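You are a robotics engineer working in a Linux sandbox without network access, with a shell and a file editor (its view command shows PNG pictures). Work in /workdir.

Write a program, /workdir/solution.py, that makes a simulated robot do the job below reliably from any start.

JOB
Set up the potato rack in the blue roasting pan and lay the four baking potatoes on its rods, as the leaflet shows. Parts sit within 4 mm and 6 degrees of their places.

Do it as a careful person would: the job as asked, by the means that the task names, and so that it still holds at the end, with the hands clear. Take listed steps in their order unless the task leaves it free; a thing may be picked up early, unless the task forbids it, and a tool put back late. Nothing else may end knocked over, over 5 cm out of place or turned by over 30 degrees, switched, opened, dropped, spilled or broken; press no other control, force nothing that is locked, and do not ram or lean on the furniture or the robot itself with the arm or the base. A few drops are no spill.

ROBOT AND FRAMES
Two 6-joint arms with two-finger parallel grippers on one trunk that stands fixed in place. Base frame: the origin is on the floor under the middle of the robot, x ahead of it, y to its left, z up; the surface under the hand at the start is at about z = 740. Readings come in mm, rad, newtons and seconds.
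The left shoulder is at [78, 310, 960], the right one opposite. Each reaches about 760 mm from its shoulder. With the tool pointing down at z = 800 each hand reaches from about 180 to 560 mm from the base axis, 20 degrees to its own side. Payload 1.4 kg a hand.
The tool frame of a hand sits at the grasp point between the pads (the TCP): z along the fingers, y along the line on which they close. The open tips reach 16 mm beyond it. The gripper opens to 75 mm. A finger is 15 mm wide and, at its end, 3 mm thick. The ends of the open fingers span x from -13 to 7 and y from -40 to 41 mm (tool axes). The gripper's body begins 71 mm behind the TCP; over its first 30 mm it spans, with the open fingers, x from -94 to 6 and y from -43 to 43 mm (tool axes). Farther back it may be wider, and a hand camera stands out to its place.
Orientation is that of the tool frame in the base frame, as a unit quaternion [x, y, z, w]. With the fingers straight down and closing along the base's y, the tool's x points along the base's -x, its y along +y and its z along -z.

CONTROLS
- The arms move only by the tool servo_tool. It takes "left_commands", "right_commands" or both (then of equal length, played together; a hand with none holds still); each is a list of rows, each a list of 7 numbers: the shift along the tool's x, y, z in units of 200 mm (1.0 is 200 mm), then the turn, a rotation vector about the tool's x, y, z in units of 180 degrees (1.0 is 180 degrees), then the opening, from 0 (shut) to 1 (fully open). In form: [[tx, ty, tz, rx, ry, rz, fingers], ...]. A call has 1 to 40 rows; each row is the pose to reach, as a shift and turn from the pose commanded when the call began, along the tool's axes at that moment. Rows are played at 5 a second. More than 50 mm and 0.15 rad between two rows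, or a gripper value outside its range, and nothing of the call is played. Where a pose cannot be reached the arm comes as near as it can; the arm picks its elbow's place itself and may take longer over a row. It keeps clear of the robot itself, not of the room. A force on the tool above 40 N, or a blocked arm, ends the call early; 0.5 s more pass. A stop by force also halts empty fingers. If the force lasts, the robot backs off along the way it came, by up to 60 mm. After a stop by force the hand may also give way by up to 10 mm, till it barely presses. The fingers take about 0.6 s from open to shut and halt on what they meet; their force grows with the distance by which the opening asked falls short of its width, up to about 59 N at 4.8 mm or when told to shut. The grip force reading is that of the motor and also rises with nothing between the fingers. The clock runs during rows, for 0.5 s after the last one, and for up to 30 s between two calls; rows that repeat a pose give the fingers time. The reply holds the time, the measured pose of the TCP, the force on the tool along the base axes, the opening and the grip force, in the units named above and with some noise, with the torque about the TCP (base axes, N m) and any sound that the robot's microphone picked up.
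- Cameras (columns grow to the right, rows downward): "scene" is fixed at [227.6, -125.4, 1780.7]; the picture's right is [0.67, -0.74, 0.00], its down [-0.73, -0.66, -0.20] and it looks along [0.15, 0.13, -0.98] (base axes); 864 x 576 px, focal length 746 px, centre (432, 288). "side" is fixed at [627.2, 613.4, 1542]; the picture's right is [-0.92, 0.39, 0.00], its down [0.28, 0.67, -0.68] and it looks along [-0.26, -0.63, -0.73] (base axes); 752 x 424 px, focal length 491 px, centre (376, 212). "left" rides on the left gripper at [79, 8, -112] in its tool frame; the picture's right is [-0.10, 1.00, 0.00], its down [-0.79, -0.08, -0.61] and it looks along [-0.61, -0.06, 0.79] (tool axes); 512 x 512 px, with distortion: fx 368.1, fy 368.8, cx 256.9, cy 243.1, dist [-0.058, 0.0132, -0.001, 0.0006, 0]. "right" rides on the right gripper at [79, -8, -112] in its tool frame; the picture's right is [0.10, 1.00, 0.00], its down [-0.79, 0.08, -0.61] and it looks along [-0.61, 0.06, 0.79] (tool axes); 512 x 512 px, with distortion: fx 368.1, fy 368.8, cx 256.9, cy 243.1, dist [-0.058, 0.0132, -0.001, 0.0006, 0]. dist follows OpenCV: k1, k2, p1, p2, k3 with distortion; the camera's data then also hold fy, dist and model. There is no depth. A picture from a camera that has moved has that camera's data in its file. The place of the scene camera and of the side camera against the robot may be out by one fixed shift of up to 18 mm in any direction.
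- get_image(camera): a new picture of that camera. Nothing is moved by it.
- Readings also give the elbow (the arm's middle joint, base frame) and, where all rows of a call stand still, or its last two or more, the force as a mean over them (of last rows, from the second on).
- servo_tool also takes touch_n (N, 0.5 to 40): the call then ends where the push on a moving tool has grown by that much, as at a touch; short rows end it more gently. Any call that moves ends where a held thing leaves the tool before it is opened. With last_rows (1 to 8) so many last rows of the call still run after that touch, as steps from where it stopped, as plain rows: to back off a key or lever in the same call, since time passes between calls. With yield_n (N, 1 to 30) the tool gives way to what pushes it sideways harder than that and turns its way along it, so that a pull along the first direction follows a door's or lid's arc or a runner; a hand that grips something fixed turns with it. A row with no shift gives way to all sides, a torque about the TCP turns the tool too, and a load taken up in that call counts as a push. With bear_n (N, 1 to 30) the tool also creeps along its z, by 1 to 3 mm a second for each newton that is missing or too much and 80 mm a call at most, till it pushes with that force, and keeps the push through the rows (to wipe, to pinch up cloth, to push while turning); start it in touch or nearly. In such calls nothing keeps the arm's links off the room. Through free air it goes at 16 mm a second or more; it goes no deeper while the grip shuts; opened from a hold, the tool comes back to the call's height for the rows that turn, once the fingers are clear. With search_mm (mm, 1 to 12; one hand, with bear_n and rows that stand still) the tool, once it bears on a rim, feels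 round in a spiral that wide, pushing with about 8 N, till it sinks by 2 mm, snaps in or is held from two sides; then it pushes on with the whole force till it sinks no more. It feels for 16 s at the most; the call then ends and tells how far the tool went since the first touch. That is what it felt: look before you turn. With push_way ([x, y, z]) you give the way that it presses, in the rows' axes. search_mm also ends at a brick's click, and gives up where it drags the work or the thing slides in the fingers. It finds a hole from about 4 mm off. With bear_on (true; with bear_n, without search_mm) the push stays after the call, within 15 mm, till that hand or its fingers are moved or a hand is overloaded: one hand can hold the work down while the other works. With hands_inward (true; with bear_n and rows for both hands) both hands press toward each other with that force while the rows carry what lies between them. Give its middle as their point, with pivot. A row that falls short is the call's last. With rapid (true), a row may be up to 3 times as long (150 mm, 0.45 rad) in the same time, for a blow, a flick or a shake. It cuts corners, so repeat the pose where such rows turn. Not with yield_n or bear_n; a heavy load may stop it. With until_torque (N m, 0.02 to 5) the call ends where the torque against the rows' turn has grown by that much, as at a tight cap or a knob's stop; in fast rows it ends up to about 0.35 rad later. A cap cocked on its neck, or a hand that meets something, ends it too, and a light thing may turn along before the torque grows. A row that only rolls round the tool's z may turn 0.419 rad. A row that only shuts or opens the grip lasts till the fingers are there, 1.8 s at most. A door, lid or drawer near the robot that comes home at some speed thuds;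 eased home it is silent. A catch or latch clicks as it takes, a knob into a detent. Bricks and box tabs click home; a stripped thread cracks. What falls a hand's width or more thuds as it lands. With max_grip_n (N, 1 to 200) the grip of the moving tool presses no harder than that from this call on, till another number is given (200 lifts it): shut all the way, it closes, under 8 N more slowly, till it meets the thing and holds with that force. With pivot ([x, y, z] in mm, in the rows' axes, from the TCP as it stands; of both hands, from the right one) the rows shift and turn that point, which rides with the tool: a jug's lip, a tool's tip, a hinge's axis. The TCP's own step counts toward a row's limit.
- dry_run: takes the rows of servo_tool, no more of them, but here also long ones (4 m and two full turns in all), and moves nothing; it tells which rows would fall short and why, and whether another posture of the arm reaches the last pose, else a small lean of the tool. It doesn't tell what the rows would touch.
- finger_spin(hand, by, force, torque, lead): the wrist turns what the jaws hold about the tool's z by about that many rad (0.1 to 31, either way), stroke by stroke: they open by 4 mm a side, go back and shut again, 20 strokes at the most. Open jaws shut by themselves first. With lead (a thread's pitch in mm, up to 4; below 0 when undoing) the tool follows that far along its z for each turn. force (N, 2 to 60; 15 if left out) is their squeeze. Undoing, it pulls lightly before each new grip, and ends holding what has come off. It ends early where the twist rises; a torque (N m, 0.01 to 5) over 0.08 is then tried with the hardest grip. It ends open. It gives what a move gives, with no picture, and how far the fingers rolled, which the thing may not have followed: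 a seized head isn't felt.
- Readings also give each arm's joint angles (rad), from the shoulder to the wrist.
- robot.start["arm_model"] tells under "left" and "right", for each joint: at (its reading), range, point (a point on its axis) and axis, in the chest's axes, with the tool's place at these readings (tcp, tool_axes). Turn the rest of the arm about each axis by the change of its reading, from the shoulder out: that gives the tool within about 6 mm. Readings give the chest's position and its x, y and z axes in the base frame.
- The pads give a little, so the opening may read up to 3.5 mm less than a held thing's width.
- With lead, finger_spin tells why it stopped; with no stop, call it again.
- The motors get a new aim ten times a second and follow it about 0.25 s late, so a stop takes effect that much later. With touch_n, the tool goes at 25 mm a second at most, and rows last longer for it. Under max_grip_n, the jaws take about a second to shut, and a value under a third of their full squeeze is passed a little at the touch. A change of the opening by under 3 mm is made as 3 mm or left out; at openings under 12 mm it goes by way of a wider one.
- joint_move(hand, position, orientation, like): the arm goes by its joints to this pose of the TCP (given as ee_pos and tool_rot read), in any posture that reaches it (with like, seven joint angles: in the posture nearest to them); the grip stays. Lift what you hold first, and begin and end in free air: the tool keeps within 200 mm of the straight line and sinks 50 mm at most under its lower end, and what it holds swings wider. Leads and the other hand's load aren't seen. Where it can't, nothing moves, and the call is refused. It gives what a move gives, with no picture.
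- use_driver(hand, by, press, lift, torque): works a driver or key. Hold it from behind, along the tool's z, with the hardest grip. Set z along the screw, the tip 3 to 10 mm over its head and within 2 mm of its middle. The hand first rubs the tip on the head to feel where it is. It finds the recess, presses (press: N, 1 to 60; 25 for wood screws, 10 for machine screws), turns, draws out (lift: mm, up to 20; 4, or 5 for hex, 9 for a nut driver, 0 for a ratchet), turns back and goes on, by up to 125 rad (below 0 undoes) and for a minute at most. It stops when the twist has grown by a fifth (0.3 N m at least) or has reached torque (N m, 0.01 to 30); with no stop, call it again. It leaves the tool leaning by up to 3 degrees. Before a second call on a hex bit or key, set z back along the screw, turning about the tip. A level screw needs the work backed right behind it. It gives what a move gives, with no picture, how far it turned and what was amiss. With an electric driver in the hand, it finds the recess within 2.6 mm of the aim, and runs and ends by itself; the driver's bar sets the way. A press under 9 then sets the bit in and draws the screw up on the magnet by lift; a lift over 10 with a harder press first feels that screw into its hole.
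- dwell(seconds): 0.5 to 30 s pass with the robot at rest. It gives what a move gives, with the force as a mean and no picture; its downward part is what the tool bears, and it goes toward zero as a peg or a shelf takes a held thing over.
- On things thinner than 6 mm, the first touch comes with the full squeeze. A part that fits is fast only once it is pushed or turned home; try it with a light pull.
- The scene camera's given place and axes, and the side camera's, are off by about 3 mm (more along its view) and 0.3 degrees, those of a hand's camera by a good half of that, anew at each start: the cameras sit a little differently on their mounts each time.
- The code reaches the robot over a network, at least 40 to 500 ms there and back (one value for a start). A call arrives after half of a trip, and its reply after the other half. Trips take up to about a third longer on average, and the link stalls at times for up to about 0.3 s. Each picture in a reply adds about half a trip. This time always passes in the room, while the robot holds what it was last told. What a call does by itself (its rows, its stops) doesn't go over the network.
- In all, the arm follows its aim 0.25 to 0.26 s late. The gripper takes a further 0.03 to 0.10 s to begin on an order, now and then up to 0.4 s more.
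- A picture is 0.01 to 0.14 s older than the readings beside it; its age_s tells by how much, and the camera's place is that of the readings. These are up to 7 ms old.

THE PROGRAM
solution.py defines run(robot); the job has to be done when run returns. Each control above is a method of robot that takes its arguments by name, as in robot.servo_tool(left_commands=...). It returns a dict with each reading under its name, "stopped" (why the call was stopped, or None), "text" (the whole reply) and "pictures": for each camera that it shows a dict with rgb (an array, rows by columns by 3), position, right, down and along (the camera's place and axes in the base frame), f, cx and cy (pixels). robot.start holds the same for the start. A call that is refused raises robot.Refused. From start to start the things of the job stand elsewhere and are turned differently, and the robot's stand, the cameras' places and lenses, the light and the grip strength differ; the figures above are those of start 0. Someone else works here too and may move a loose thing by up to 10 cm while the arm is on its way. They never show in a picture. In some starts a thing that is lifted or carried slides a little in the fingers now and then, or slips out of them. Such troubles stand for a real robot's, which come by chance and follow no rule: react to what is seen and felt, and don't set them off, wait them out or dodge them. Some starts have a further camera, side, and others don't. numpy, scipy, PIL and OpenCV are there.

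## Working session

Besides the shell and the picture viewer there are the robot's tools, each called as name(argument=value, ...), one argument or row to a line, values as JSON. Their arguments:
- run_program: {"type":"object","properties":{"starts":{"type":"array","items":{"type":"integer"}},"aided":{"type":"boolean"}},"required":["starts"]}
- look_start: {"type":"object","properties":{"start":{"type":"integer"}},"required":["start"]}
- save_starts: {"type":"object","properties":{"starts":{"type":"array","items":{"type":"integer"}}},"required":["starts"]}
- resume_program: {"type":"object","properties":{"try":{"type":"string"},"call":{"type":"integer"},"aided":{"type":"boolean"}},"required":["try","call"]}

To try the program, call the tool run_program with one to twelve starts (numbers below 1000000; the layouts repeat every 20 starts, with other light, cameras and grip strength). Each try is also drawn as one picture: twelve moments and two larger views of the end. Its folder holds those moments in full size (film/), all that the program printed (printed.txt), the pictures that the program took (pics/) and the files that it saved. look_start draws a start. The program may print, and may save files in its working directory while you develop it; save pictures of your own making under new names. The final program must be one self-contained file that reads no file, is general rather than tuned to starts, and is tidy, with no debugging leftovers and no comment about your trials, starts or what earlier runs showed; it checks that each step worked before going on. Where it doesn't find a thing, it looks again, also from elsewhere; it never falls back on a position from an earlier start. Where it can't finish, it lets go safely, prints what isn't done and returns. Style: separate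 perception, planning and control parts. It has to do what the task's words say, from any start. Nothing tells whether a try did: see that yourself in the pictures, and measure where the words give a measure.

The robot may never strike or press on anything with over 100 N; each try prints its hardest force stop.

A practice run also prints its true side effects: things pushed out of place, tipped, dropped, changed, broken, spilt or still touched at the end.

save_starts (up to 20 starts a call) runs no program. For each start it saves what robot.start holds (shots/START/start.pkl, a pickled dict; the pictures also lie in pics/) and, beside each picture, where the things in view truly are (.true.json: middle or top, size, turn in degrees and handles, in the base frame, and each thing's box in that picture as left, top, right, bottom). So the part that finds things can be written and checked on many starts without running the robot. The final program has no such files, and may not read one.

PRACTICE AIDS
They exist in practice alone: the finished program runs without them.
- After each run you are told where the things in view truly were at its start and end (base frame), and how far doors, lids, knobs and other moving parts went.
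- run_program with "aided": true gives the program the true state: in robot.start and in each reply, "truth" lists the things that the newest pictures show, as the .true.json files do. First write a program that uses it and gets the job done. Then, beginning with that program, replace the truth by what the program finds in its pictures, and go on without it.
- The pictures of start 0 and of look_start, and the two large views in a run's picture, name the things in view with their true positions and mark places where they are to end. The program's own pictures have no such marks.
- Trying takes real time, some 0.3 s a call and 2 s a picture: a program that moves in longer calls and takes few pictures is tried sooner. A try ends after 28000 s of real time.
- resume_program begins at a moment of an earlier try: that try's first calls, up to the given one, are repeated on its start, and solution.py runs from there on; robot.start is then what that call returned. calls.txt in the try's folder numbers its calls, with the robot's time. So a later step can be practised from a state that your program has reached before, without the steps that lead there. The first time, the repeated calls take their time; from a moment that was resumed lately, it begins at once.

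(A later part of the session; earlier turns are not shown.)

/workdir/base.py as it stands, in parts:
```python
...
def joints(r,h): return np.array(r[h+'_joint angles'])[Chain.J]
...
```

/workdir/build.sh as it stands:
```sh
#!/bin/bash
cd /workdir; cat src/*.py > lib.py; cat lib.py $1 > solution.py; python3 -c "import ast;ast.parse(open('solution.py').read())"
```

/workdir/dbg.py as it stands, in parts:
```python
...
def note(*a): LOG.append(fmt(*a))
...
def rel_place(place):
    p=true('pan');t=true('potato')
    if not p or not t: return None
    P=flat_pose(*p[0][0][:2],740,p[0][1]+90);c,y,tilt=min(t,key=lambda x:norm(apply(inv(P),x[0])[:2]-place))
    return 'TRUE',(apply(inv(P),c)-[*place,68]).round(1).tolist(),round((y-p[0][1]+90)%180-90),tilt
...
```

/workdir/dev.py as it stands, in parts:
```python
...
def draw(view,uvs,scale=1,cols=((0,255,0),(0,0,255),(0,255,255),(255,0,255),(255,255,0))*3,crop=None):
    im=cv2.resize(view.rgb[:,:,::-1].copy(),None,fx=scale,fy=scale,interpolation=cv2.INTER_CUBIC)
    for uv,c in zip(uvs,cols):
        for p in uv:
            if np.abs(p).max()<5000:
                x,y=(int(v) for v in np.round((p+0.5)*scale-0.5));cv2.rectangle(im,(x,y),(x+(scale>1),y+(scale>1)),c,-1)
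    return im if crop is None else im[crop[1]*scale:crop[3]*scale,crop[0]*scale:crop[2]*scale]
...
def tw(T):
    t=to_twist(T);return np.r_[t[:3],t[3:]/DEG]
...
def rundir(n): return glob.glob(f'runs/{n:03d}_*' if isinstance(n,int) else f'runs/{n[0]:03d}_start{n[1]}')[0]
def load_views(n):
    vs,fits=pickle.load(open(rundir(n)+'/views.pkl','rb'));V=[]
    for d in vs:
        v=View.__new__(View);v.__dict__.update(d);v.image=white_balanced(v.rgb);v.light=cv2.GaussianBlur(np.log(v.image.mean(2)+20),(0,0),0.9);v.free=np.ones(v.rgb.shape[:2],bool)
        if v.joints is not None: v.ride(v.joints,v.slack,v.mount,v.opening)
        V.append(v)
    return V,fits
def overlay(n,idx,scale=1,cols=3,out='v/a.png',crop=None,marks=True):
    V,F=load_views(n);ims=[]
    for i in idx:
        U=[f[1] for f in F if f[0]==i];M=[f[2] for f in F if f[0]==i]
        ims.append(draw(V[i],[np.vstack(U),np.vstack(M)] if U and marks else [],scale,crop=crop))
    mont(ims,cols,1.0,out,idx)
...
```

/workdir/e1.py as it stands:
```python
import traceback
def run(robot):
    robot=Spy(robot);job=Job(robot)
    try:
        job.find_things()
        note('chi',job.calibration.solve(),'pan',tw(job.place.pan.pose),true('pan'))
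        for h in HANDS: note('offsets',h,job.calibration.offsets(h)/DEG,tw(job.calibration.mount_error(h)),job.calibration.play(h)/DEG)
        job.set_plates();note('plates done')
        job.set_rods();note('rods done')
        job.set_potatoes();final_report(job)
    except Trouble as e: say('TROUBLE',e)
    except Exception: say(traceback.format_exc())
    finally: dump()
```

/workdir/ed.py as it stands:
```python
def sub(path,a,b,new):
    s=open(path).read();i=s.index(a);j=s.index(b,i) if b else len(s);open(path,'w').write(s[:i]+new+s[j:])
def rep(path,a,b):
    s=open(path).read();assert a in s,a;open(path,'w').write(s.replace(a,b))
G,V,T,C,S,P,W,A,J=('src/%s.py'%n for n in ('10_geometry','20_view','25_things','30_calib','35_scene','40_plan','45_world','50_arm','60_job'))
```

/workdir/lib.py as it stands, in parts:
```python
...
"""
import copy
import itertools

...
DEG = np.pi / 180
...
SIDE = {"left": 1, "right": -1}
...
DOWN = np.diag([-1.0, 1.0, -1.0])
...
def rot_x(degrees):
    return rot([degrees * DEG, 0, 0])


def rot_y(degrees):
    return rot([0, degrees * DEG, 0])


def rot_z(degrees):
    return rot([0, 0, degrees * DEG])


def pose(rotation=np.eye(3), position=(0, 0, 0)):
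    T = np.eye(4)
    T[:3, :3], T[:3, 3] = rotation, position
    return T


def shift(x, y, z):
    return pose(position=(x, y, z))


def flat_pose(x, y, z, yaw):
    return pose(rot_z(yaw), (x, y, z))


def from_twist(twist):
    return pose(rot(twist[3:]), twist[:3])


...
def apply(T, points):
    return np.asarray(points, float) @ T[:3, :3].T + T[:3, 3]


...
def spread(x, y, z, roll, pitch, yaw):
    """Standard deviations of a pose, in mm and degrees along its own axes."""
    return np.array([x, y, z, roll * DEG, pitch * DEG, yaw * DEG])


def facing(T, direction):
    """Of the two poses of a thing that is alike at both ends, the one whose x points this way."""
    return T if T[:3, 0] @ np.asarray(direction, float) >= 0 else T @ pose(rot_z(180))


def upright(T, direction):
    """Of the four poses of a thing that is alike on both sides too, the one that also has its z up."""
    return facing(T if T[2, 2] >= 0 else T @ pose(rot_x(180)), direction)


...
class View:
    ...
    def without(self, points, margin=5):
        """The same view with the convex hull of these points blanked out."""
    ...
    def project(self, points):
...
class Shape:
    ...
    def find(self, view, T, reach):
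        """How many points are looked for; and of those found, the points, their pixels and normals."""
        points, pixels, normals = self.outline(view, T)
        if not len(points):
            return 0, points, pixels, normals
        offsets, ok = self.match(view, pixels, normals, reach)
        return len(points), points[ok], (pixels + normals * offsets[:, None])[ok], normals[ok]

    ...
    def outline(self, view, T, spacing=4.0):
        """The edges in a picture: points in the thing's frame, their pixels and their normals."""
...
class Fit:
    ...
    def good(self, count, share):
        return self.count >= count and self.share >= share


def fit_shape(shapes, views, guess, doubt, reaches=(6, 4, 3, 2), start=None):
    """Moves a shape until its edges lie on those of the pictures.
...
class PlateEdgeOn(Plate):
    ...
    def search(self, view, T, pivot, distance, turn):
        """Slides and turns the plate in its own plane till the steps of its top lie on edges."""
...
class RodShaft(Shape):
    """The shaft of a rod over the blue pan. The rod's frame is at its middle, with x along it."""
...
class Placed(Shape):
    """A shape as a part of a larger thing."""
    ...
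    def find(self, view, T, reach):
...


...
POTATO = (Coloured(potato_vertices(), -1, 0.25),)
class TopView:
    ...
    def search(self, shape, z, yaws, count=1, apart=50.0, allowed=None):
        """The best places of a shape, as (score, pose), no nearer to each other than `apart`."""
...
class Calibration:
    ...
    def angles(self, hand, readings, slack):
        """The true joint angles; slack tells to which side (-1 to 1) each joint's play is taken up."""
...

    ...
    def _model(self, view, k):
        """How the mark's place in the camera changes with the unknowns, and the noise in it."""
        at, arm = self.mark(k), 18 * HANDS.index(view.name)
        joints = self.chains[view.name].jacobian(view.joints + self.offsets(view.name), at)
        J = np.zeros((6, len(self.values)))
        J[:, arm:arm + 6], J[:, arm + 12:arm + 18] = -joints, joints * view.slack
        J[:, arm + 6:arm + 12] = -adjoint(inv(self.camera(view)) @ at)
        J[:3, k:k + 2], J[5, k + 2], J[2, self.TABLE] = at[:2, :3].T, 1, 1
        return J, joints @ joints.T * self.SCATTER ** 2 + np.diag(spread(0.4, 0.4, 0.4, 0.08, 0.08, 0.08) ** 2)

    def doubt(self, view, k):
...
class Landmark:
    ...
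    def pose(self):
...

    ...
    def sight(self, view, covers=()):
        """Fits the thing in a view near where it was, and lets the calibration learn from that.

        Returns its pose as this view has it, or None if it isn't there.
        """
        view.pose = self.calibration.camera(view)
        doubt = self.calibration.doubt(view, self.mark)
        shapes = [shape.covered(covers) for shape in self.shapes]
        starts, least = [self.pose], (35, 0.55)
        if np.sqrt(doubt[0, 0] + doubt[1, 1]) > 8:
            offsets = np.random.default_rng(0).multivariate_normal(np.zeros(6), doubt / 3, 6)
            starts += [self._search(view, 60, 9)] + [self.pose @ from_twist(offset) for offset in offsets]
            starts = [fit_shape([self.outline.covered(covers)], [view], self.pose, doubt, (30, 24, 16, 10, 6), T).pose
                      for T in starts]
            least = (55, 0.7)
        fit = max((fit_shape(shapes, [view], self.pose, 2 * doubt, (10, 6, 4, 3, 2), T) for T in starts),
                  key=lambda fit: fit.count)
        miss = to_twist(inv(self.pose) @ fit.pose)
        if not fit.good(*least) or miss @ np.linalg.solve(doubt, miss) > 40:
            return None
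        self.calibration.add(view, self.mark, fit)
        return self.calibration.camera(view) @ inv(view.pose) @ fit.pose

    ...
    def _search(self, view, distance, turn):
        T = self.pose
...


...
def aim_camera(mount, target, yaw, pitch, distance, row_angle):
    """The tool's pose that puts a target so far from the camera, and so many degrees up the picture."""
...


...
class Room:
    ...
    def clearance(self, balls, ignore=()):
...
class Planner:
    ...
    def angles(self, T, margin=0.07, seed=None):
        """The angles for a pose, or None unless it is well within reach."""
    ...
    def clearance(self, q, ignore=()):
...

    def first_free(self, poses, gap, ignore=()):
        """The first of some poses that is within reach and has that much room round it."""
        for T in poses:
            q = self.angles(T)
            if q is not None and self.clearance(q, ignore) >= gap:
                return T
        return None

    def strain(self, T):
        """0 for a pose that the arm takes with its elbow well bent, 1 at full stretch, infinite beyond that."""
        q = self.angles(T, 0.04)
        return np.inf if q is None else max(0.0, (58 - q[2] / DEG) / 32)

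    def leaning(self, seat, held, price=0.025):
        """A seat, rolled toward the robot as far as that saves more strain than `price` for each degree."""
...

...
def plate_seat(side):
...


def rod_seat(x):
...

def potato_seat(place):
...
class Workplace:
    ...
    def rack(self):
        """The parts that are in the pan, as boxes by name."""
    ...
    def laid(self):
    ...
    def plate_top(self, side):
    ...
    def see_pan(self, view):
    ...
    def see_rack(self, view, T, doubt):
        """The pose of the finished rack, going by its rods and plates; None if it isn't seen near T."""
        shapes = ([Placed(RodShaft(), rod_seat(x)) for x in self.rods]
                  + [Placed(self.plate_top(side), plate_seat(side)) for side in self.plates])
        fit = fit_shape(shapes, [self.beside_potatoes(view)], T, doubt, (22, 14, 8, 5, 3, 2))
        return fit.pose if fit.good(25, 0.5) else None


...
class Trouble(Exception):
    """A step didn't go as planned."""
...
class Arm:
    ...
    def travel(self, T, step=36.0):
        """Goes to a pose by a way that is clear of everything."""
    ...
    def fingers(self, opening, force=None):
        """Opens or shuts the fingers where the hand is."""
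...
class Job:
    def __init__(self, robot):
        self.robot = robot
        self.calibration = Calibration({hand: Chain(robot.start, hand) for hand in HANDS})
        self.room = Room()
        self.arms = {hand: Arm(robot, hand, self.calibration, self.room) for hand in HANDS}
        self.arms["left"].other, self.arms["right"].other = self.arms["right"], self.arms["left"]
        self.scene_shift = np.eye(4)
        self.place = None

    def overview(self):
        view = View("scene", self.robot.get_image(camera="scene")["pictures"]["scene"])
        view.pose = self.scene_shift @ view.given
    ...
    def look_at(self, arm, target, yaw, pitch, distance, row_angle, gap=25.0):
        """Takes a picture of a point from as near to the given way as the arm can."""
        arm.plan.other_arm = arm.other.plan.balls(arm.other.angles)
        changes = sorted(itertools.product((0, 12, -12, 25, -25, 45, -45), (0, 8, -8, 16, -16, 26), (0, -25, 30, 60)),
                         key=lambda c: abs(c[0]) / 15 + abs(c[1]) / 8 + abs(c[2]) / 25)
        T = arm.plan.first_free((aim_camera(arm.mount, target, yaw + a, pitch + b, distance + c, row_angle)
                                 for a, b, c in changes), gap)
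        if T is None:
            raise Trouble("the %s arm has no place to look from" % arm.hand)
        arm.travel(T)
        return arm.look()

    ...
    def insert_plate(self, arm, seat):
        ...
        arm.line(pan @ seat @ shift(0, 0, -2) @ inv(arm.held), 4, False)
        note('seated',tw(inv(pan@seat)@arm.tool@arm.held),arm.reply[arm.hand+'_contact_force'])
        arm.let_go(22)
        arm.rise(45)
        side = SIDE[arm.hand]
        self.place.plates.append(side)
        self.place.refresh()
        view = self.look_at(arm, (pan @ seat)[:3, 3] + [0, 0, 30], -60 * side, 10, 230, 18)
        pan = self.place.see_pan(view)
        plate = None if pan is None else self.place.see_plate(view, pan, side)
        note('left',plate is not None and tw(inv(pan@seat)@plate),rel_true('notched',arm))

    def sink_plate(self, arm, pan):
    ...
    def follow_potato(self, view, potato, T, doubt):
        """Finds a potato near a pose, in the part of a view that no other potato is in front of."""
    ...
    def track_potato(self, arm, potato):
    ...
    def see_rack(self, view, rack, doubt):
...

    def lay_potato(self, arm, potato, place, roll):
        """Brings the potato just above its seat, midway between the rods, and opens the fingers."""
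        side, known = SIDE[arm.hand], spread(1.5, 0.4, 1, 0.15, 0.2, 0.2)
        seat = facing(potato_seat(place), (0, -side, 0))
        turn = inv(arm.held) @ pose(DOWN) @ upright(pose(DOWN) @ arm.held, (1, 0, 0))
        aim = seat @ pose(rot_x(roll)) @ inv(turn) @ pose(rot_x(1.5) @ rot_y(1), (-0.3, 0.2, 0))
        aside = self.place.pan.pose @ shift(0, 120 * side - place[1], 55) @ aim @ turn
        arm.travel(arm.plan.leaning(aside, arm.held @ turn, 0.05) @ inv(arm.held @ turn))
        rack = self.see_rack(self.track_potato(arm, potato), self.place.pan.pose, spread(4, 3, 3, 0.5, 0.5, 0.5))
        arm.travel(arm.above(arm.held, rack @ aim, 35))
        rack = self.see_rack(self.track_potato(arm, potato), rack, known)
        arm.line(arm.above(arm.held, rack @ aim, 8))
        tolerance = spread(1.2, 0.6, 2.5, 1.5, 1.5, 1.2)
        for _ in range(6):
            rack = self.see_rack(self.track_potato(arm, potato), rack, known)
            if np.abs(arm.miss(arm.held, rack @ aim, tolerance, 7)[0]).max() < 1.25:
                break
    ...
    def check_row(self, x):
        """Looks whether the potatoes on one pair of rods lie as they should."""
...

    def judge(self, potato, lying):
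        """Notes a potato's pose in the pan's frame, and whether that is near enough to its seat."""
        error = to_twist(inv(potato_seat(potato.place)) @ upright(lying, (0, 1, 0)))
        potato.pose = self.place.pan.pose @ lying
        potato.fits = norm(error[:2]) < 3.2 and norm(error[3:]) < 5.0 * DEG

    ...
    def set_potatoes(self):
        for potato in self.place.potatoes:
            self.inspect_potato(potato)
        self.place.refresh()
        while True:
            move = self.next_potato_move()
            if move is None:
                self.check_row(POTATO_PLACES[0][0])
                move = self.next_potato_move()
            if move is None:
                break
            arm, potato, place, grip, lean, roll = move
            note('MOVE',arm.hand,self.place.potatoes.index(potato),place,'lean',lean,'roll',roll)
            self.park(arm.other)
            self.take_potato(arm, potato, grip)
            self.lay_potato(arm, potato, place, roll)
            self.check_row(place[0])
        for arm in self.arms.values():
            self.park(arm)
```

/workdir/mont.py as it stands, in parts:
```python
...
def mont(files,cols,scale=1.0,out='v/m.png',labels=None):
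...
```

```bash
cd /workdir
python3 - <<'E'
from ed import *
rep(C,"""        return J, joints @ joints.T * self.SCATTER ** 2 + np.diag(spread(0.4, 0.4, 0.4, 0.08, 0.08, 0.08) ** 2)
""","""        loose = spread(0.4, 0.4, 0.4, 0.08, 0.08, 0.08) * np.interp(view.joints[2], [28 * DEG, 58 * DEG], [6, 1])
        return J, joints @ joints.T * self.SCATTER ** 2 + np.diag(loose ** 2)
""")
rep(S,"""        starts, least = [self.pose], (35, 0.55)
""","""        starts, least = [self.pose @ shift(x, 0, z) for x, z in ((0, 0), (4, -4), (-4, 4), (4, 4), (-4, -4))], (35, 0.55)
""")
rep(S,"""            starts += [self._search(view, 60, 9)] + [self.pose @ from_twist(offset) for offset in offsets]
""","""            starts = [self.pose, self._search(view, 60, 9)] + [self.pose @ from_twist(offset) for offset in offsets]
""")
sub(P,"    def first_free(","    def strain(",'''    def cheapest(self, choices, gap):
        """Of some (cost, pose) in rising order, the best pose that has that much room and little strain."""
        best = (np.inf, None)
        for cost, T in choices:
            if cost >= best[0]:
                break
            q = self.angles(T)
            if q is not None and cost + 4 * self.strain(T) < best[0] and self.clearance(q) >= gap:
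                best = (cost + 4 * self.strain(T), T)
        return best[1]

''')
sub(J,"        changes = sorted(itertools.product((0, 12","        if T is None:",'''        changes = itertools.product((0, 12, -12, 25, -25, 45, -45), (0, 8, -8, 16, -16, 26), (0, -25, 30, 60))
        changes = sorted((abs(a) / 15 + abs(b) / 8 + abs(c) / 25, a, b, c) for a, b, c in changes)
        T = arm.plan.cheapest(((cost, aim_camera(arm.mount, target, yaw + a, pitch + b, distance + c, row_angle))
                               for cost, a, b, c in changes), gap)
''')
sub(J,"        pan = self.place.see_pan(view)\n        if pan is None:\n            raise Trouble(\"the pan isn't where it was\")\n        for place, potato in","    def judge(",'''        rack = self.see_rack(view, pan, spread(4, 4, 3, 0.5, 0.5, 0.7))
        for place, potato in self.place.laid.items():
            if place[0] == x:
                if not self.follow_potato(view, potato, rack @ inv(pan) @ potato.pose, spread(3, 2, 0.7, 6, 3, 3)):
                    raise Trouble("a potato isn't where it was laid")
                self.judge(potato, inv(rack) @ potato.pose)
                note('laid',view.index,place,tw(inv(facing(pan@potato_seat(place),potato.pose[:3,0]))@potato.pose)[3:],(inv(pan)@potato.pose)[:3,3]-potato_seat(place)[:3,3],rel_place(place))

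''')
E
cat > s6.py <<'E'
from dev import *
for start in (9,2,4,5,16):
    V,F=load_views((20,start));v=V[-1]
    L=open(rundir((20,start))+'/log.txt').read().split('\n')
    print(start,v.name,v.joints/DEG);print('\n'.join(l[:170] for l in L if l.startswith(('MOVE','settled','chi'))))
overlay((20,5),[len(load_views((20,5))[0])-k for k in (3,2,1)],1,3)
E
cat src/*.py > lib.py; python3 s6.py
```

```text
9 left [26.98 49.54 53.69 43.78 97.93 17.01]
chi [1.27 0.96 2.46 1.15 3.21 1.49 0.77 0.67 0.89 1.63 1.01] pan [572.16  50.93 739.78   0.     0.     0.06] [([585.0, 50.0, 754.0], -90.0, 0)]
MOVE left 2 (38, -52) lean (38, 21, 0.11) roll 0
settled 63 [-1.79 -1.02 -1.14 -0.29  0.77  0.09] rack [ 1.02 -1.79 -1.14] ('TRUE', [0.0, -1.0, 0.0], 1, 2)
2 right [ 32.14  51.22  50.35  46.05 102.18  21.79]
chi [2.93 2.12 2.18 0.66 1.5  0.64 1.67 2.87 1.65 1.53 2.1  2.1  0.84 1.93] pan [561.66 -18.92 739.99   0.     0.    -1.8 ] [([567.0, -14.0, 754.0], -91.0, 0)]
MOVE left 2 (38, -52) lean (44, 21, 0.35) roll 0
settled 56 [ 0.11 -0.05  0.6   1.37  5.48 -0.51] rack [0.05 0.11 0.6 ] ('TRUE', [-0.1, -1.3, 1.0], 1, 3)
4 right [ 28.15  44.2   62.88  40.65 100.28  19.99]
chi [1.58 1.69 2.58 1.63 2.84 1.73 2.03 2.7  2.11 2.07 0.88 0.77 1.35] pan [561.34 -70.52 741.75   0.     0.    -4.55] [([564.0, -57.0, 754.0], -93.0, 0)]
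MOVE right 1 (38, 52) lean (44, -12, 0.16) roll 0
settled 59 [-1.47  0.97  1.55  2.23  2.74 -0.13] rack [-0.97 -1.47  1.55] ('TRUE', [-0.6, -1.0, 1.0], 0, 4)
5 right [25.94 48.96 54.28 42.74 95.42 15.11]
chi [1.28 0.77 1.37 0.59 1.01 1.57 0.73 0.8  0.45 1.01] pan [580.37 -62.87 739.71   0.     0.    -1.59] [([585.0, -50.0, 754.0], -90.0, 0)]
MOVE right 0 (38, 52) lean (50, -15, 0.24) roll 0
settled 59 [-0.32  0.56 -0.59  2.4   2.69  0.06] rack [-0.56 -0.32 -0.59] ('TRUE', [0.0, -4.0, 0.0], 0, 3)
16 right [35.14 60.85 22.85 75.2  99.7  22.93]
chi [2.77 0.83 2.76 2.33 1.02 1.27 1.86 2.72 0.62 2.02 0.89 1.36 1.26 2.11] pan [514.23  -2.52 741.01   0.     0.     0.42] [([518.0, -1.0, 754.0], -89.0, 0)]
MOVE left 1 (38, -52) lean (38, 15, 0.0) roll 0
settled 61 [-0.76 -1.4  -1.71 -0.12  1.14  0.82] rack [ 1.4  -0.76 -1.71] ('TRUE', [0.1, 0.3, 0.0], 2, 2)
```

View /workdir/v/a.png

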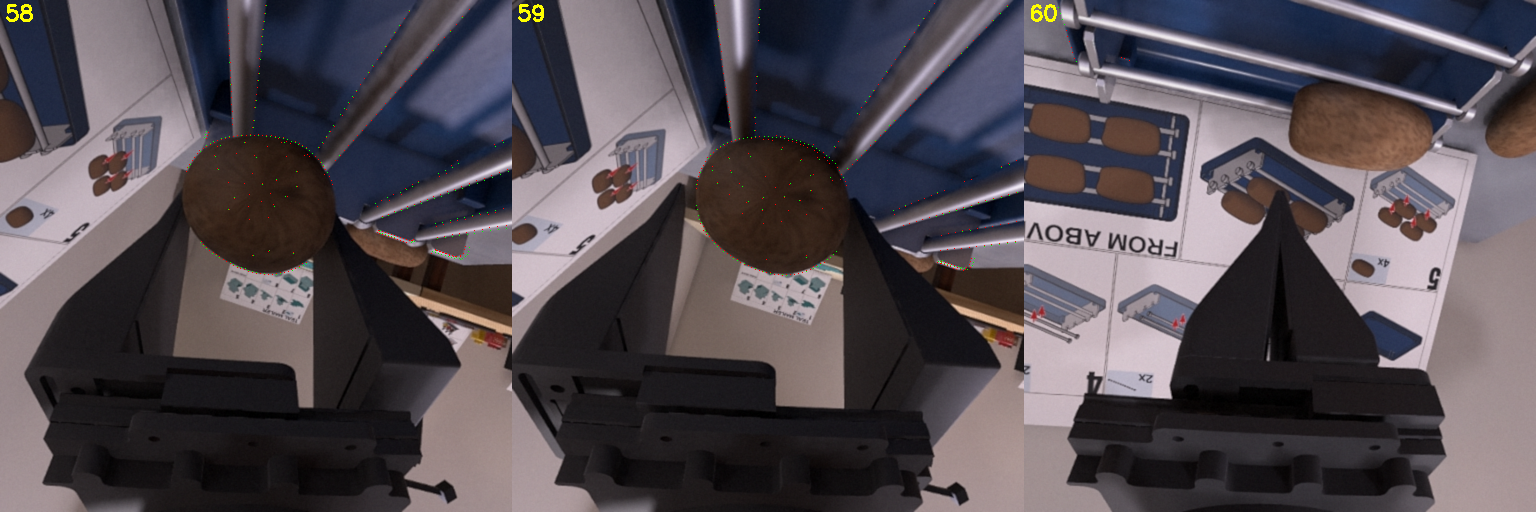

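```bash
cd /workdir; for s in 5 9 2; do echo == $s; sed -n '/^MOVE/,$p' runs/020_start$s/log.txt | grep -v "^   fit" | cut -c1-150; done; sed -n '/^MOVE/,$p' runs/020_start5/log.txt | grep "Placed"
```

```text
== 5
MOVE right 0 (38, 52) lean (50, -15, 0.24) roll 0
potato seen 52 [-1.86  2.16  0.99  0.93 -0.04  0.07]
potato seen 53 [-0.18 -0.26  0.5   0.11 -0.72  0.33]
potato in hand 54 [ 0.03  0.38  0.05  0.13 -0.13  0.41]
potato in hand 55 [ 0.02  0.21  0.14 -0.08 -0.13  0.43]
rack seen 55 [-0.62  0.64  0.4   0.14  0.16  0.25]
potato in hand 56 [-0.68  0.24 -0.14  0.2   0.42  0.23]
rack seen 56 [ 2.11  0.23  1.72  0.06 -0.08  0.24]
potato in hand 57 [ 0.15 -0.14  0.07 -0.34 -0.19 -0.14]
rack seen 57 [ 0.5   0.12 -0.96  0.01 -0.21  0.02]
potato in hand 58 [ 0.22 -0.01  0.02  0.11 -0.02  0.05]
rack seen 58 [ 0.47  0.14  0.48  0.07 -0.09 -0.01]
aligned 1 44 [ 0.27 -0.29 -1.36 -0.31 -0.12  0.04]
  sank 8.312073141215834 9.393421962625098
sunk [-0.3   0.39 -1.09  0.47  0.18 -0.04]
rack seen 59 [-0.04  0.24 -0.96  0.03 -0.21 -0.14]
settled 59 [-0.32  0.56 -0.59  2.4   2.69  0.06] rack [-0.56 -0.32 -0.59] ('TRUE', [0.0, -4.0, 0.0], 0, 3)
TROUBLE the pan isn't where it was
== 9
MOVE left 2 (38, -52) lean (38, 21, 0.11) roll 0
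potato seen 55 [-0.73 -0.4  -0.32 -0.55  0.65 -0.4 ]
potato seen 56 [ 0.27  0.34  0.07 -0.11  0.89 -0.02]
potato in hand 57 [ 1.96  0.42 -0.25  0.09 -1.24 -0.1 ]
potato in hand 58 [-0.33  0.08 -0.11 -0.05  0.08 -0.12]
rack seen 58 [-0.21  0.01  0.87  0.04  0.15 -0.08]
potato in hand 59 [ 0.19 -0.05  0.1   0.09 -0.05 -0.02]
rack seen 59 [-0.7  -1.02  0.59 -0.13  0.05  0.07]
potato in hand 60 [-0.47 -0.31  0.12 -0.27  0.45  0.33]
rack seen 60 [-0.22 -0.17 -0.89  0.05  0.14 -0.06]
potato in hand 61 [-0.41 -0.06 -0.23  0.07 -0.02 -0.03]
rack seen 61 [ 0.01 -0.17  0.86  0.05  0.08  0.01]
potato in hand 62 [-0.17  0.09 -0.08  0.17 -0.02 -0.16]
rack seen 62 [ 0.04 -0.08 -0.66  0.1   0.04 -0.07]
aligned 2 50 [ 0.4   0.56 -1.07 -0.23 -0.17  0.11]
  sank 8.031938613934201 6.849825593704736
sunk [-0.57 -1.08  1.19 -0.03  0.26 -0.1 ]
rack seen 63 [ 0.73  0.06  1.16  0.1  -0.56  0.17]
settled 63 [-1.79 -1.02 -1.14 -0.29  0.77  0.09] rack [ 1.02 -1.79 -1.14] ('TRUE', [0.0, -1.0, 0.0], 1, 2)
TROUBLE the pan isn't where it was
== 2
MOVE left 2 (38, -52) lean (44, 21, 0.35) roll 0
potato seen 49 [-1.48 -0.23 -0.32 -0.76  0.94 -0.2 ]
potato seen 50 [ 0.42 -0.09 -0.51 -0.09  0.82  0.14]
potato in hand 51 [ 1.13  0.31  0.67  0.02 -0.66 -0.93]
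potato in hand 52 [-0.04 -0.54 -0.09 -0.11 -0.11  0.8 ]
rack seen 52 [-0.19 -2.39 -0.29 -0.01 -0.28 -0.26]
potato in hand 53 [ 0.21 -0.34  0.07 -0.11  0.07  0.54]
rack seen 53 [ 0.02 -0.54  1.96 -0.22  0.03  0.29]
potato in hand 54 [-0.27  0.02  0.11  0.1   0.34 -0.07]
rack seen 54 [ 0.31 -0.11 -0.52 -0.02  0.06  0.16]
potato in hand 55 [-0.46 -0.6   0.39  0.16  0.78  0.82]
rack seen 55 [ 0.32 -0.05  0.19  0.02 -0.03 -0.05]
aligned 1 43 [ 0.27  0.55 -3.11 -0.12 -1.07 -0.56]
  sank 10.073398455894193 8.51651664644271
sunk [-0.6  -1.    1.58 -0.14  1.29  0.62]
rack seen 56 [-0.44 -0.07  0.35 -0.03  0.04  0.08]
settled 56 [ 0.11 -0.05  0.6   1.37  5.48 -0.51] rack [0.05 0.11 0.6 ] ('TRUE', [-0.1, -1.3, 1.0], 1, 3)
TROUBLE the pan isn't where it was
   fit [55] Placed 199 0.76 [-0.62  0.64  0.4   0.14  0.16  0.25]
   fit [56] Placed 133 0.59 [ 2.11  0.23  1.72  0.06 -0.08  0.24]
   fit [57] Placed 115 0.59 [ 0.5   0.12 -0.96  0.01 -0.21  0.02]
   fit [58] Placed 122 0.62 [ 0.47  0.14  0.48  0.07 -0.09 -0.01]
   fit [59] Placed 137 0.8 [-0.04  0.24 -0.96  0.03 -0.21 -0.14]
```

```bash
cd /workdir; cat > s6.py <<'E'
from dev import *
import re
class W(Workplace):
    def __init__(s): s.rods=[-21,-55,55,21];s.plates=[-1,1];s.potatoes=[]
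w=W();ims=[]
for start,place in ((9,(38,-52)),(2,(38,-52)),(4,(38,52)),(5,(38,52)),(16,(38,-52))):
    V,F=load_views((20,start));v=V[-1]
    L=open(rundir((20,start))+'/log.txt').read().split('\n')
    p=[float(x) for x in re.search(r'pan \[(.*?)\]',[l for l in L if l.startswith('chi')][0]).group(1).split()]
    pan=flat_pose(*p[:3],p[5]);T=pan@potato_seat(place)
    vv=v.without(apply(T,POTATO[0].vertices),8)
    shapes = ([Placed(RodShaft(), rod_seat(x)) for x in w.rods]+ [Placed(w.plate_top(side), plate_seat(side)) for side in w.plates])
    f=fit_shape(shapes,[vv],pan,spread(4, 4, 3, 0.5, 0.5, 0.7),(22, 14, 8, 5, 3, 2));rack=f.pose
    print(start,f.count,round(f.share,2),tw(inv(pan)@rack),np.sqrt(np.diag(inv(f.information)))[:3])
    g=max((fit_shape(POTATO,[v],rack@potato_seat(place)@pose(rot_z(a)@rot_x(b)),spread(3,2,0.7,3,3,3),(20,12,8,5,3,2)) for a in (0,180) for b in (0,180)),key=lambda f:f.count)
    print('    potato',g.count,round(g.share,2),(inv(rack)@g.pose)[:3,3]-potato_seat(place)[:3,3],[l[l.index("('TRUE"):] for l in L if l.startswith('settled')])
    U=[v.project(apply(rack,s.find(vv,rack,3)[1])) for s in shapes]
    ims.append(draw(v,[np.vstack(U),POTATO[0].outline(v,g.pose)[1]],1,crop=(0,0,512,380)))
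mont(ims,3,1.0,'v/a.png',list(range(5)))
E
python3 s6.py
```

```text
9 153 0.56 [ 2.06  0.15 -0.48 -0.15 -0.27  0.44] [0.33 0.17 0.16]
    potato 58 0.67 [ 0.73 -1.11  0.09] ["('TRUE', [0.0, -1.0, 0.0], 1, 2)"]
2 168 0.57 [-0.51 -0.07  0.74 -0.4  -0.22 -0.36] [0.24 0.17 0.17]
    potato 68 0.71 [ 0.35 -0.96 -1.3 ] ["('TRUE', [-0.1, -1.3, 1.0], 1, 3)"]
4 138 0.49 [ 1.6  -0.95  0.96  0.23 -0.82 -0.28] [0.29 0.15 0.15]
    potato 67 0.76 [ 0.19  0.03 -0.26] ["('TRUE', [-0.6, -1.0, 1.0], 0, 4)"]
5 112 0.43 [ 0.4   0.94  0.72  0.21 -0.46 -0.  ] [0.34 0.19 0.18]
    potato 70 0.8 [ 0.44 -3.2  -0.27] ["('TRUE', [0.0, -4.0, 0.0], 0, 3)"]
16 224 0.69 [ 6.22 -3.07 -1.73  0.07 -0.39 -0.71] [0.2  0.09 0.17]
    potato 65 0.76 [ 1.88 -0.2  -0.35] ["('TRUE', [0.1, 0.3, 0.0], 2, 2)"]
```

View /workdir/v/a.png

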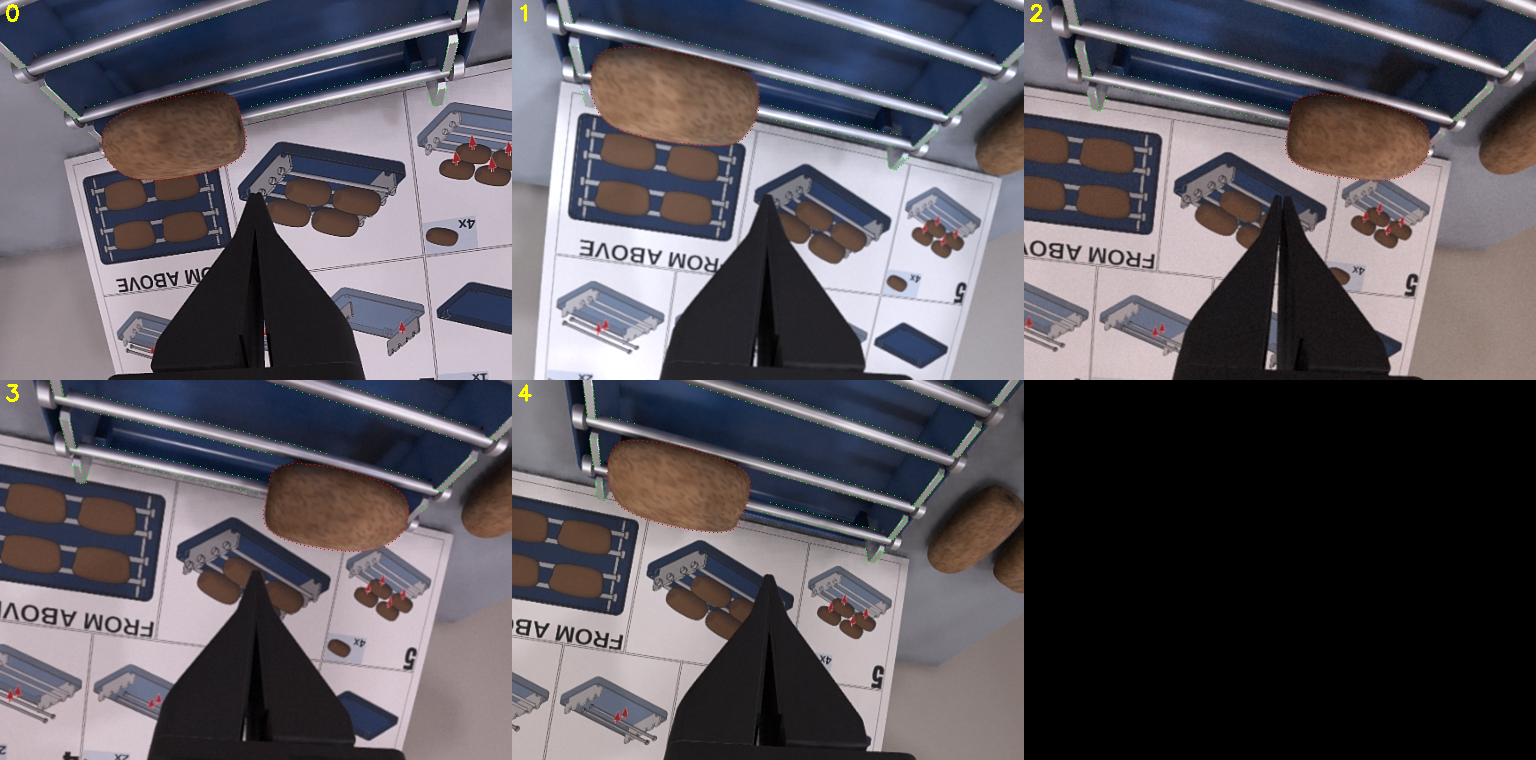

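```bash
cd /workdir; cat > s7.py <<'E'
from dev import *
import re
class W(Workplace):
    def __init__(s): s.rods=[-21,-55,55,21];s.plates=[-1,1];s.potatoes=[]
w=W();ims=[]
for start,place in ((9,(38,-52)),(2,(38,-52)),(4,(38,52)),(5,(38,52)),(16,(38,-52))):
    V,F=load_views((20,start));v=V[-2]
    L=open(rundir((20,start))+'/log.txt').read().split('\n')
    p=[float(x) for x in re.search(r'pan \[(.*?)\]',[l for l in L if l.startswith('chi')][0]).group(1).split()]
    pan=flat_pose(*p[:3],p[5]);T=pan@potato_seat(place)
    vv=v.without(apply(T,POTATO[0].vertices),8)
    shapes = ([Placed(RodShaft(), rod_seat(x)) for x in w.rods]+ [Placed(w.plate_top(side), plate_seat(side)) for side in w.plates])
    for dy in (0,-4,4):
        f=fit_shape(shapes,[vv],pan,spread(4, 8, 3, 0.5, 0.5, 0.7),(22, 14, 8, 5, 3, 2),pan@shift(0,dy,0));rack=f.pose
        print(start,f.count,round(f.share,2),tw(inv(pan)@rack),np.sqrt(np.diag(inv(f.information)))[:3],[len(s.find(vv,rack,2)[1]) for s in shapes])
    g=max((fit_shape(POTATO,[v],rack@potato_seat(place)@pose(rot_z(a)@rot_x(b)),spread(8,2,2,3,3,3),(20,12,8,5,3,2)) for a in (0,180) for b in (0,180)),key=lambda f:f.count)
    print('    potato',g.count,round(g.share,2),(inv(rack)@g.pose)[:3,3]-potato_seat(place)[:3,3],(inv(pan)@g.pose)[:3,3]-potato_seat(place)[:3,3],np.sqrt(np.diag(inv(g.information)))[:3],[l[l.index("rack"):] for l in L if l.startswith('settled')])
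    U=[v.project(apply(rack,s.find(vv,rack,3)[1])) for s in shapes]
    ims.append(draw(v,[np.vstack(U),POTATO[0].outline(v,g.pose)[1]],2,crop=(0,0,512,330)))
mont(ims[2:],2,1.0,'v/a.png',list(range(5)))
E
python3 s7.py
```

```text
9 119 0.82 [ 2.35 13.44 -0.53 -0.   -0.55  0.32] [0.15 0.94 0.17] [33, 18, 33, 43, 7, 0]
9 122 0.85 [ 2.36 13.56 -0.55 -0.02 -0.57  0.33] [0.16 0.98 0.17] [32, 18, 33, 43, 8, 0]
9 119 0.82 [ 2.35 13.85 -0.53  0.01 -0.55  0.32] [0.15 1.16 0.17] [32, 18, 33, 43, 8, 0]
    potato 94 0.91 [  1.21 -13.93  -0.94] [ 3.26  0.13 -1.1 ] [0.5  0.16 0.14] ["rack [ 1.02 -1.79 -1.14] ('TRUE', [0.0, -1.0, 0.0], 1, 2)"]
2 127 0.93 [-1.12 -4.51  0.74 -0.23 -0.11  0.15] [0.14 0.78 0.08] [28, 21, 29, 48, 3, 0]
2 125 0.92 [-1.12 -4.49  0.74 -0.24 -0.12  0.15] [0.15 0.78 0.08] [29, 21, 29, 48, 3, 0]
2 124 0.91 [-1.11 -4.48  0.73 -0.24 -0.12  0.15] [0.15 0.78 0.08] [29, 21, 29, 48, 3, 0]
    potato 60 0.61 [-0.09  1.13  0.59] [-1.23 -2.96  1.62] [0.36 0.27 0.12] ["rack [0.05 0.11 0.6 ] ('TRUE', [-0.1, -1.3, 1.0], 1, 3)"]
4 88 0.54 [ 0.33  5.9   2.16  0.37  0.53 -0.62] [0.25 1.5  0.17] [38, 27, 31, 40, 0, 14]
4 96 0.59 [ 0.5   7.89  2.06  0.36  0.27 -0.66] [0.22 1.87 0.14] [39, 27, 30, 41, 0, 12]
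4 115 0.7 [ 0.57 -0.89  1.99  0.01 -0.14 -0.4 ] [0.19 1.01 0.12] [37, 23, 29, 41, 0, 24]
    potato 49 0.53 [-1.32 -0.24  1.18] [-0.56 -1.39  3.27] [0.89 0.59 0.24] ["rack [-0.97 -1.47  1.55] ('TRUE', [-0.6, -1.0, 1.0], 0, 4)"]
5 131 0.82 [ 1.95  4.47  1.88  0.48 -0.74  0.47] [0.14 0.95 0.07] [28, 22, 23, 47, 0, 22]
5 131 0.82 [ 1.95  4.48  1.88  0.48 -0.75  0.47] [0.14 0.95 0.07] [28, 22, 23, 47, 0, 22]
5 130 0.81 [ 1.95  4.46  1.88  0.48 -0.74  0.47] [0.14 0.95 0.07] [28, 22, 23, 47, 0, 22]
    potato 66 0.7 [-0.08 -4.55 -1.41] [ 0.6  -0.35  1.35] [0.53 0.59 0.38] ["rack [-0.56 -0.32 -0.59] ('TRUE', [0.0, -4.0, 0.0], 0, 3)"]
16 121 0.83 [ 1.71 -2.13  1.63  0.03 -1.64  0.23] [0.17 0.85 0.12] [39, 22, 23, 33, 21, 0]
16 121 0.83 [ 1.71 -2.12  1.63  0.03 -1.64  0.24] [0.17 0.85 0.12] [39, 22, 23, 33, 21, 0]
16 121 0.83 [ 1.71 -2.11  1.63  0.03 -1.64  0.24] [0.17 0.85 0.12] [39, 22, 23, 33, 21, 0]
    potato 96 0.87 [ 1.59  0.43 -1.64] [ 1.55 -1.55  1.08] [0.38 0.14 0.16] ["rack [ 1.4  -0.76 -1.71] ('TRUE', [0.1, 0.3, 0.0], 2, 2)"]
```

View /workdir/v/a.png

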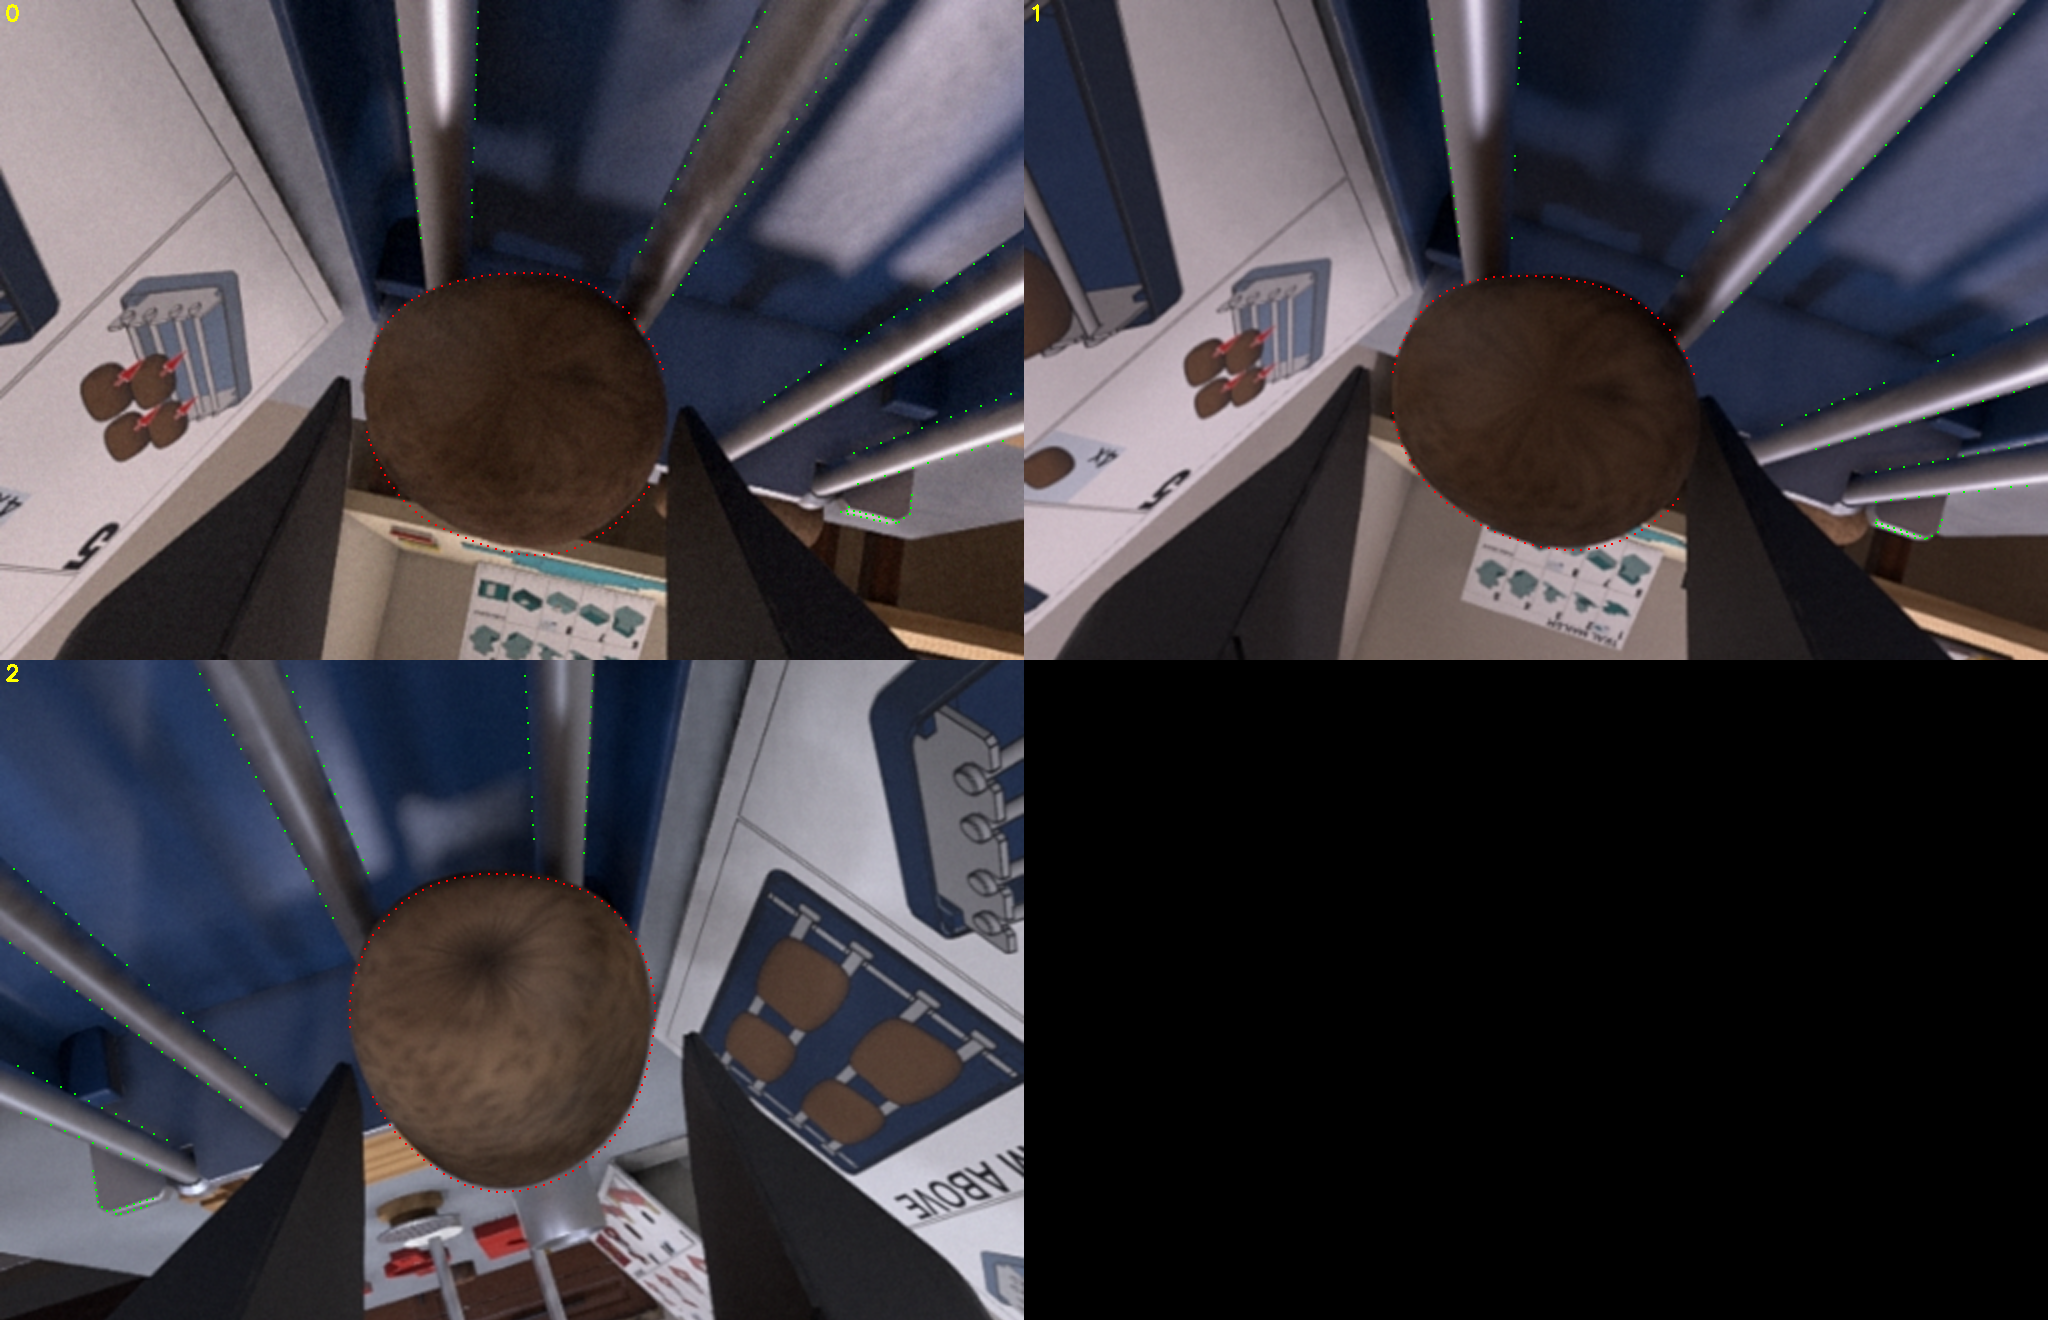

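```bash
cd /workdir; python3 - <<'E'
from ed import *
rep(W,"return fit.pose if fit.good(25, 0.5) else None","return fit.pose if fit.good(25, 0.5) or fit.good(70, 0.3) else None")
sub(J,"    def lay_potato(","        rack = self.see_rack(self.track_potato(arm, potato), self.place.pan.pose",'''    def over_plate(self, arm, aim, place):
        """A potato's pose above and behind its aim, in which the camera sees the nearest plate past it."""
        def row_angle(T):
            _, down, ahead = apply(inv(T @ inv(arm.held) @ arm.mount), (place[0], np.copysign(110, place[1]), 55))
            return np.arctan2(-down, ahead) / DEG

        poses = [shift(0, 60 * SIDE[arm.hand], height) @ aim for height in range(50, 140, 5)]
        return self.place.pan.pose @ min(poses, key=lambda T: abs(row_angle(T) - 24))

    def lay_potato(self, arm, potato, place, roll):
        """Brings the potato just above its seat, midway between the rods, and opens the fingers."""
        side, known = SIDE[arm.hand], spread(1.5, 0.4, 1, 0.15, 0.2, 0.2)
        seat = shift(0, self.leads[arm.hand, place], 0) @ facing(potato_seat(place), (0, -side, 0))
        turn = inv(arm.held) @ pose(DOWN) @ upright(pose(DOWN) @ arm.held, (1, 0, 0))
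        aim = seat @ pose(rot_x(roll)) @ inv(turn) @ pose(rot_x(1.5) @ rot_y(1), (-0.3, 0.2, 0))
        aside = self.over_plate(arm, aim, place) @ turn
        arm.travel(arm.plan.leaning(aside, arm.held @ turn, 0.05) @ inv(arm.held @ turn))
''')
rep(J,"        self.place = None\n\n    def overview","        self.place = None\n        self.leads = collections.defaultdict(float)\n\n    def overview")
rep(G,"import copy\n","import collections\nimport copy\n")
rep(J,"            self.check_row(place[0])\n        for arm","            self.check_row(place[0])\n            self.leads[arm.hand, place] -= (inv(self.place.pan.pose) @ potato.pose)[1, 3] - place[1]\n        for arm")
rep(J,"norm(error[:2]) < 3.2","norm(error[:2]) < 3.0")
E
cat dbg.py e1.py > extra.py; ./build.sh extra.py
```

```text
(no output)
```

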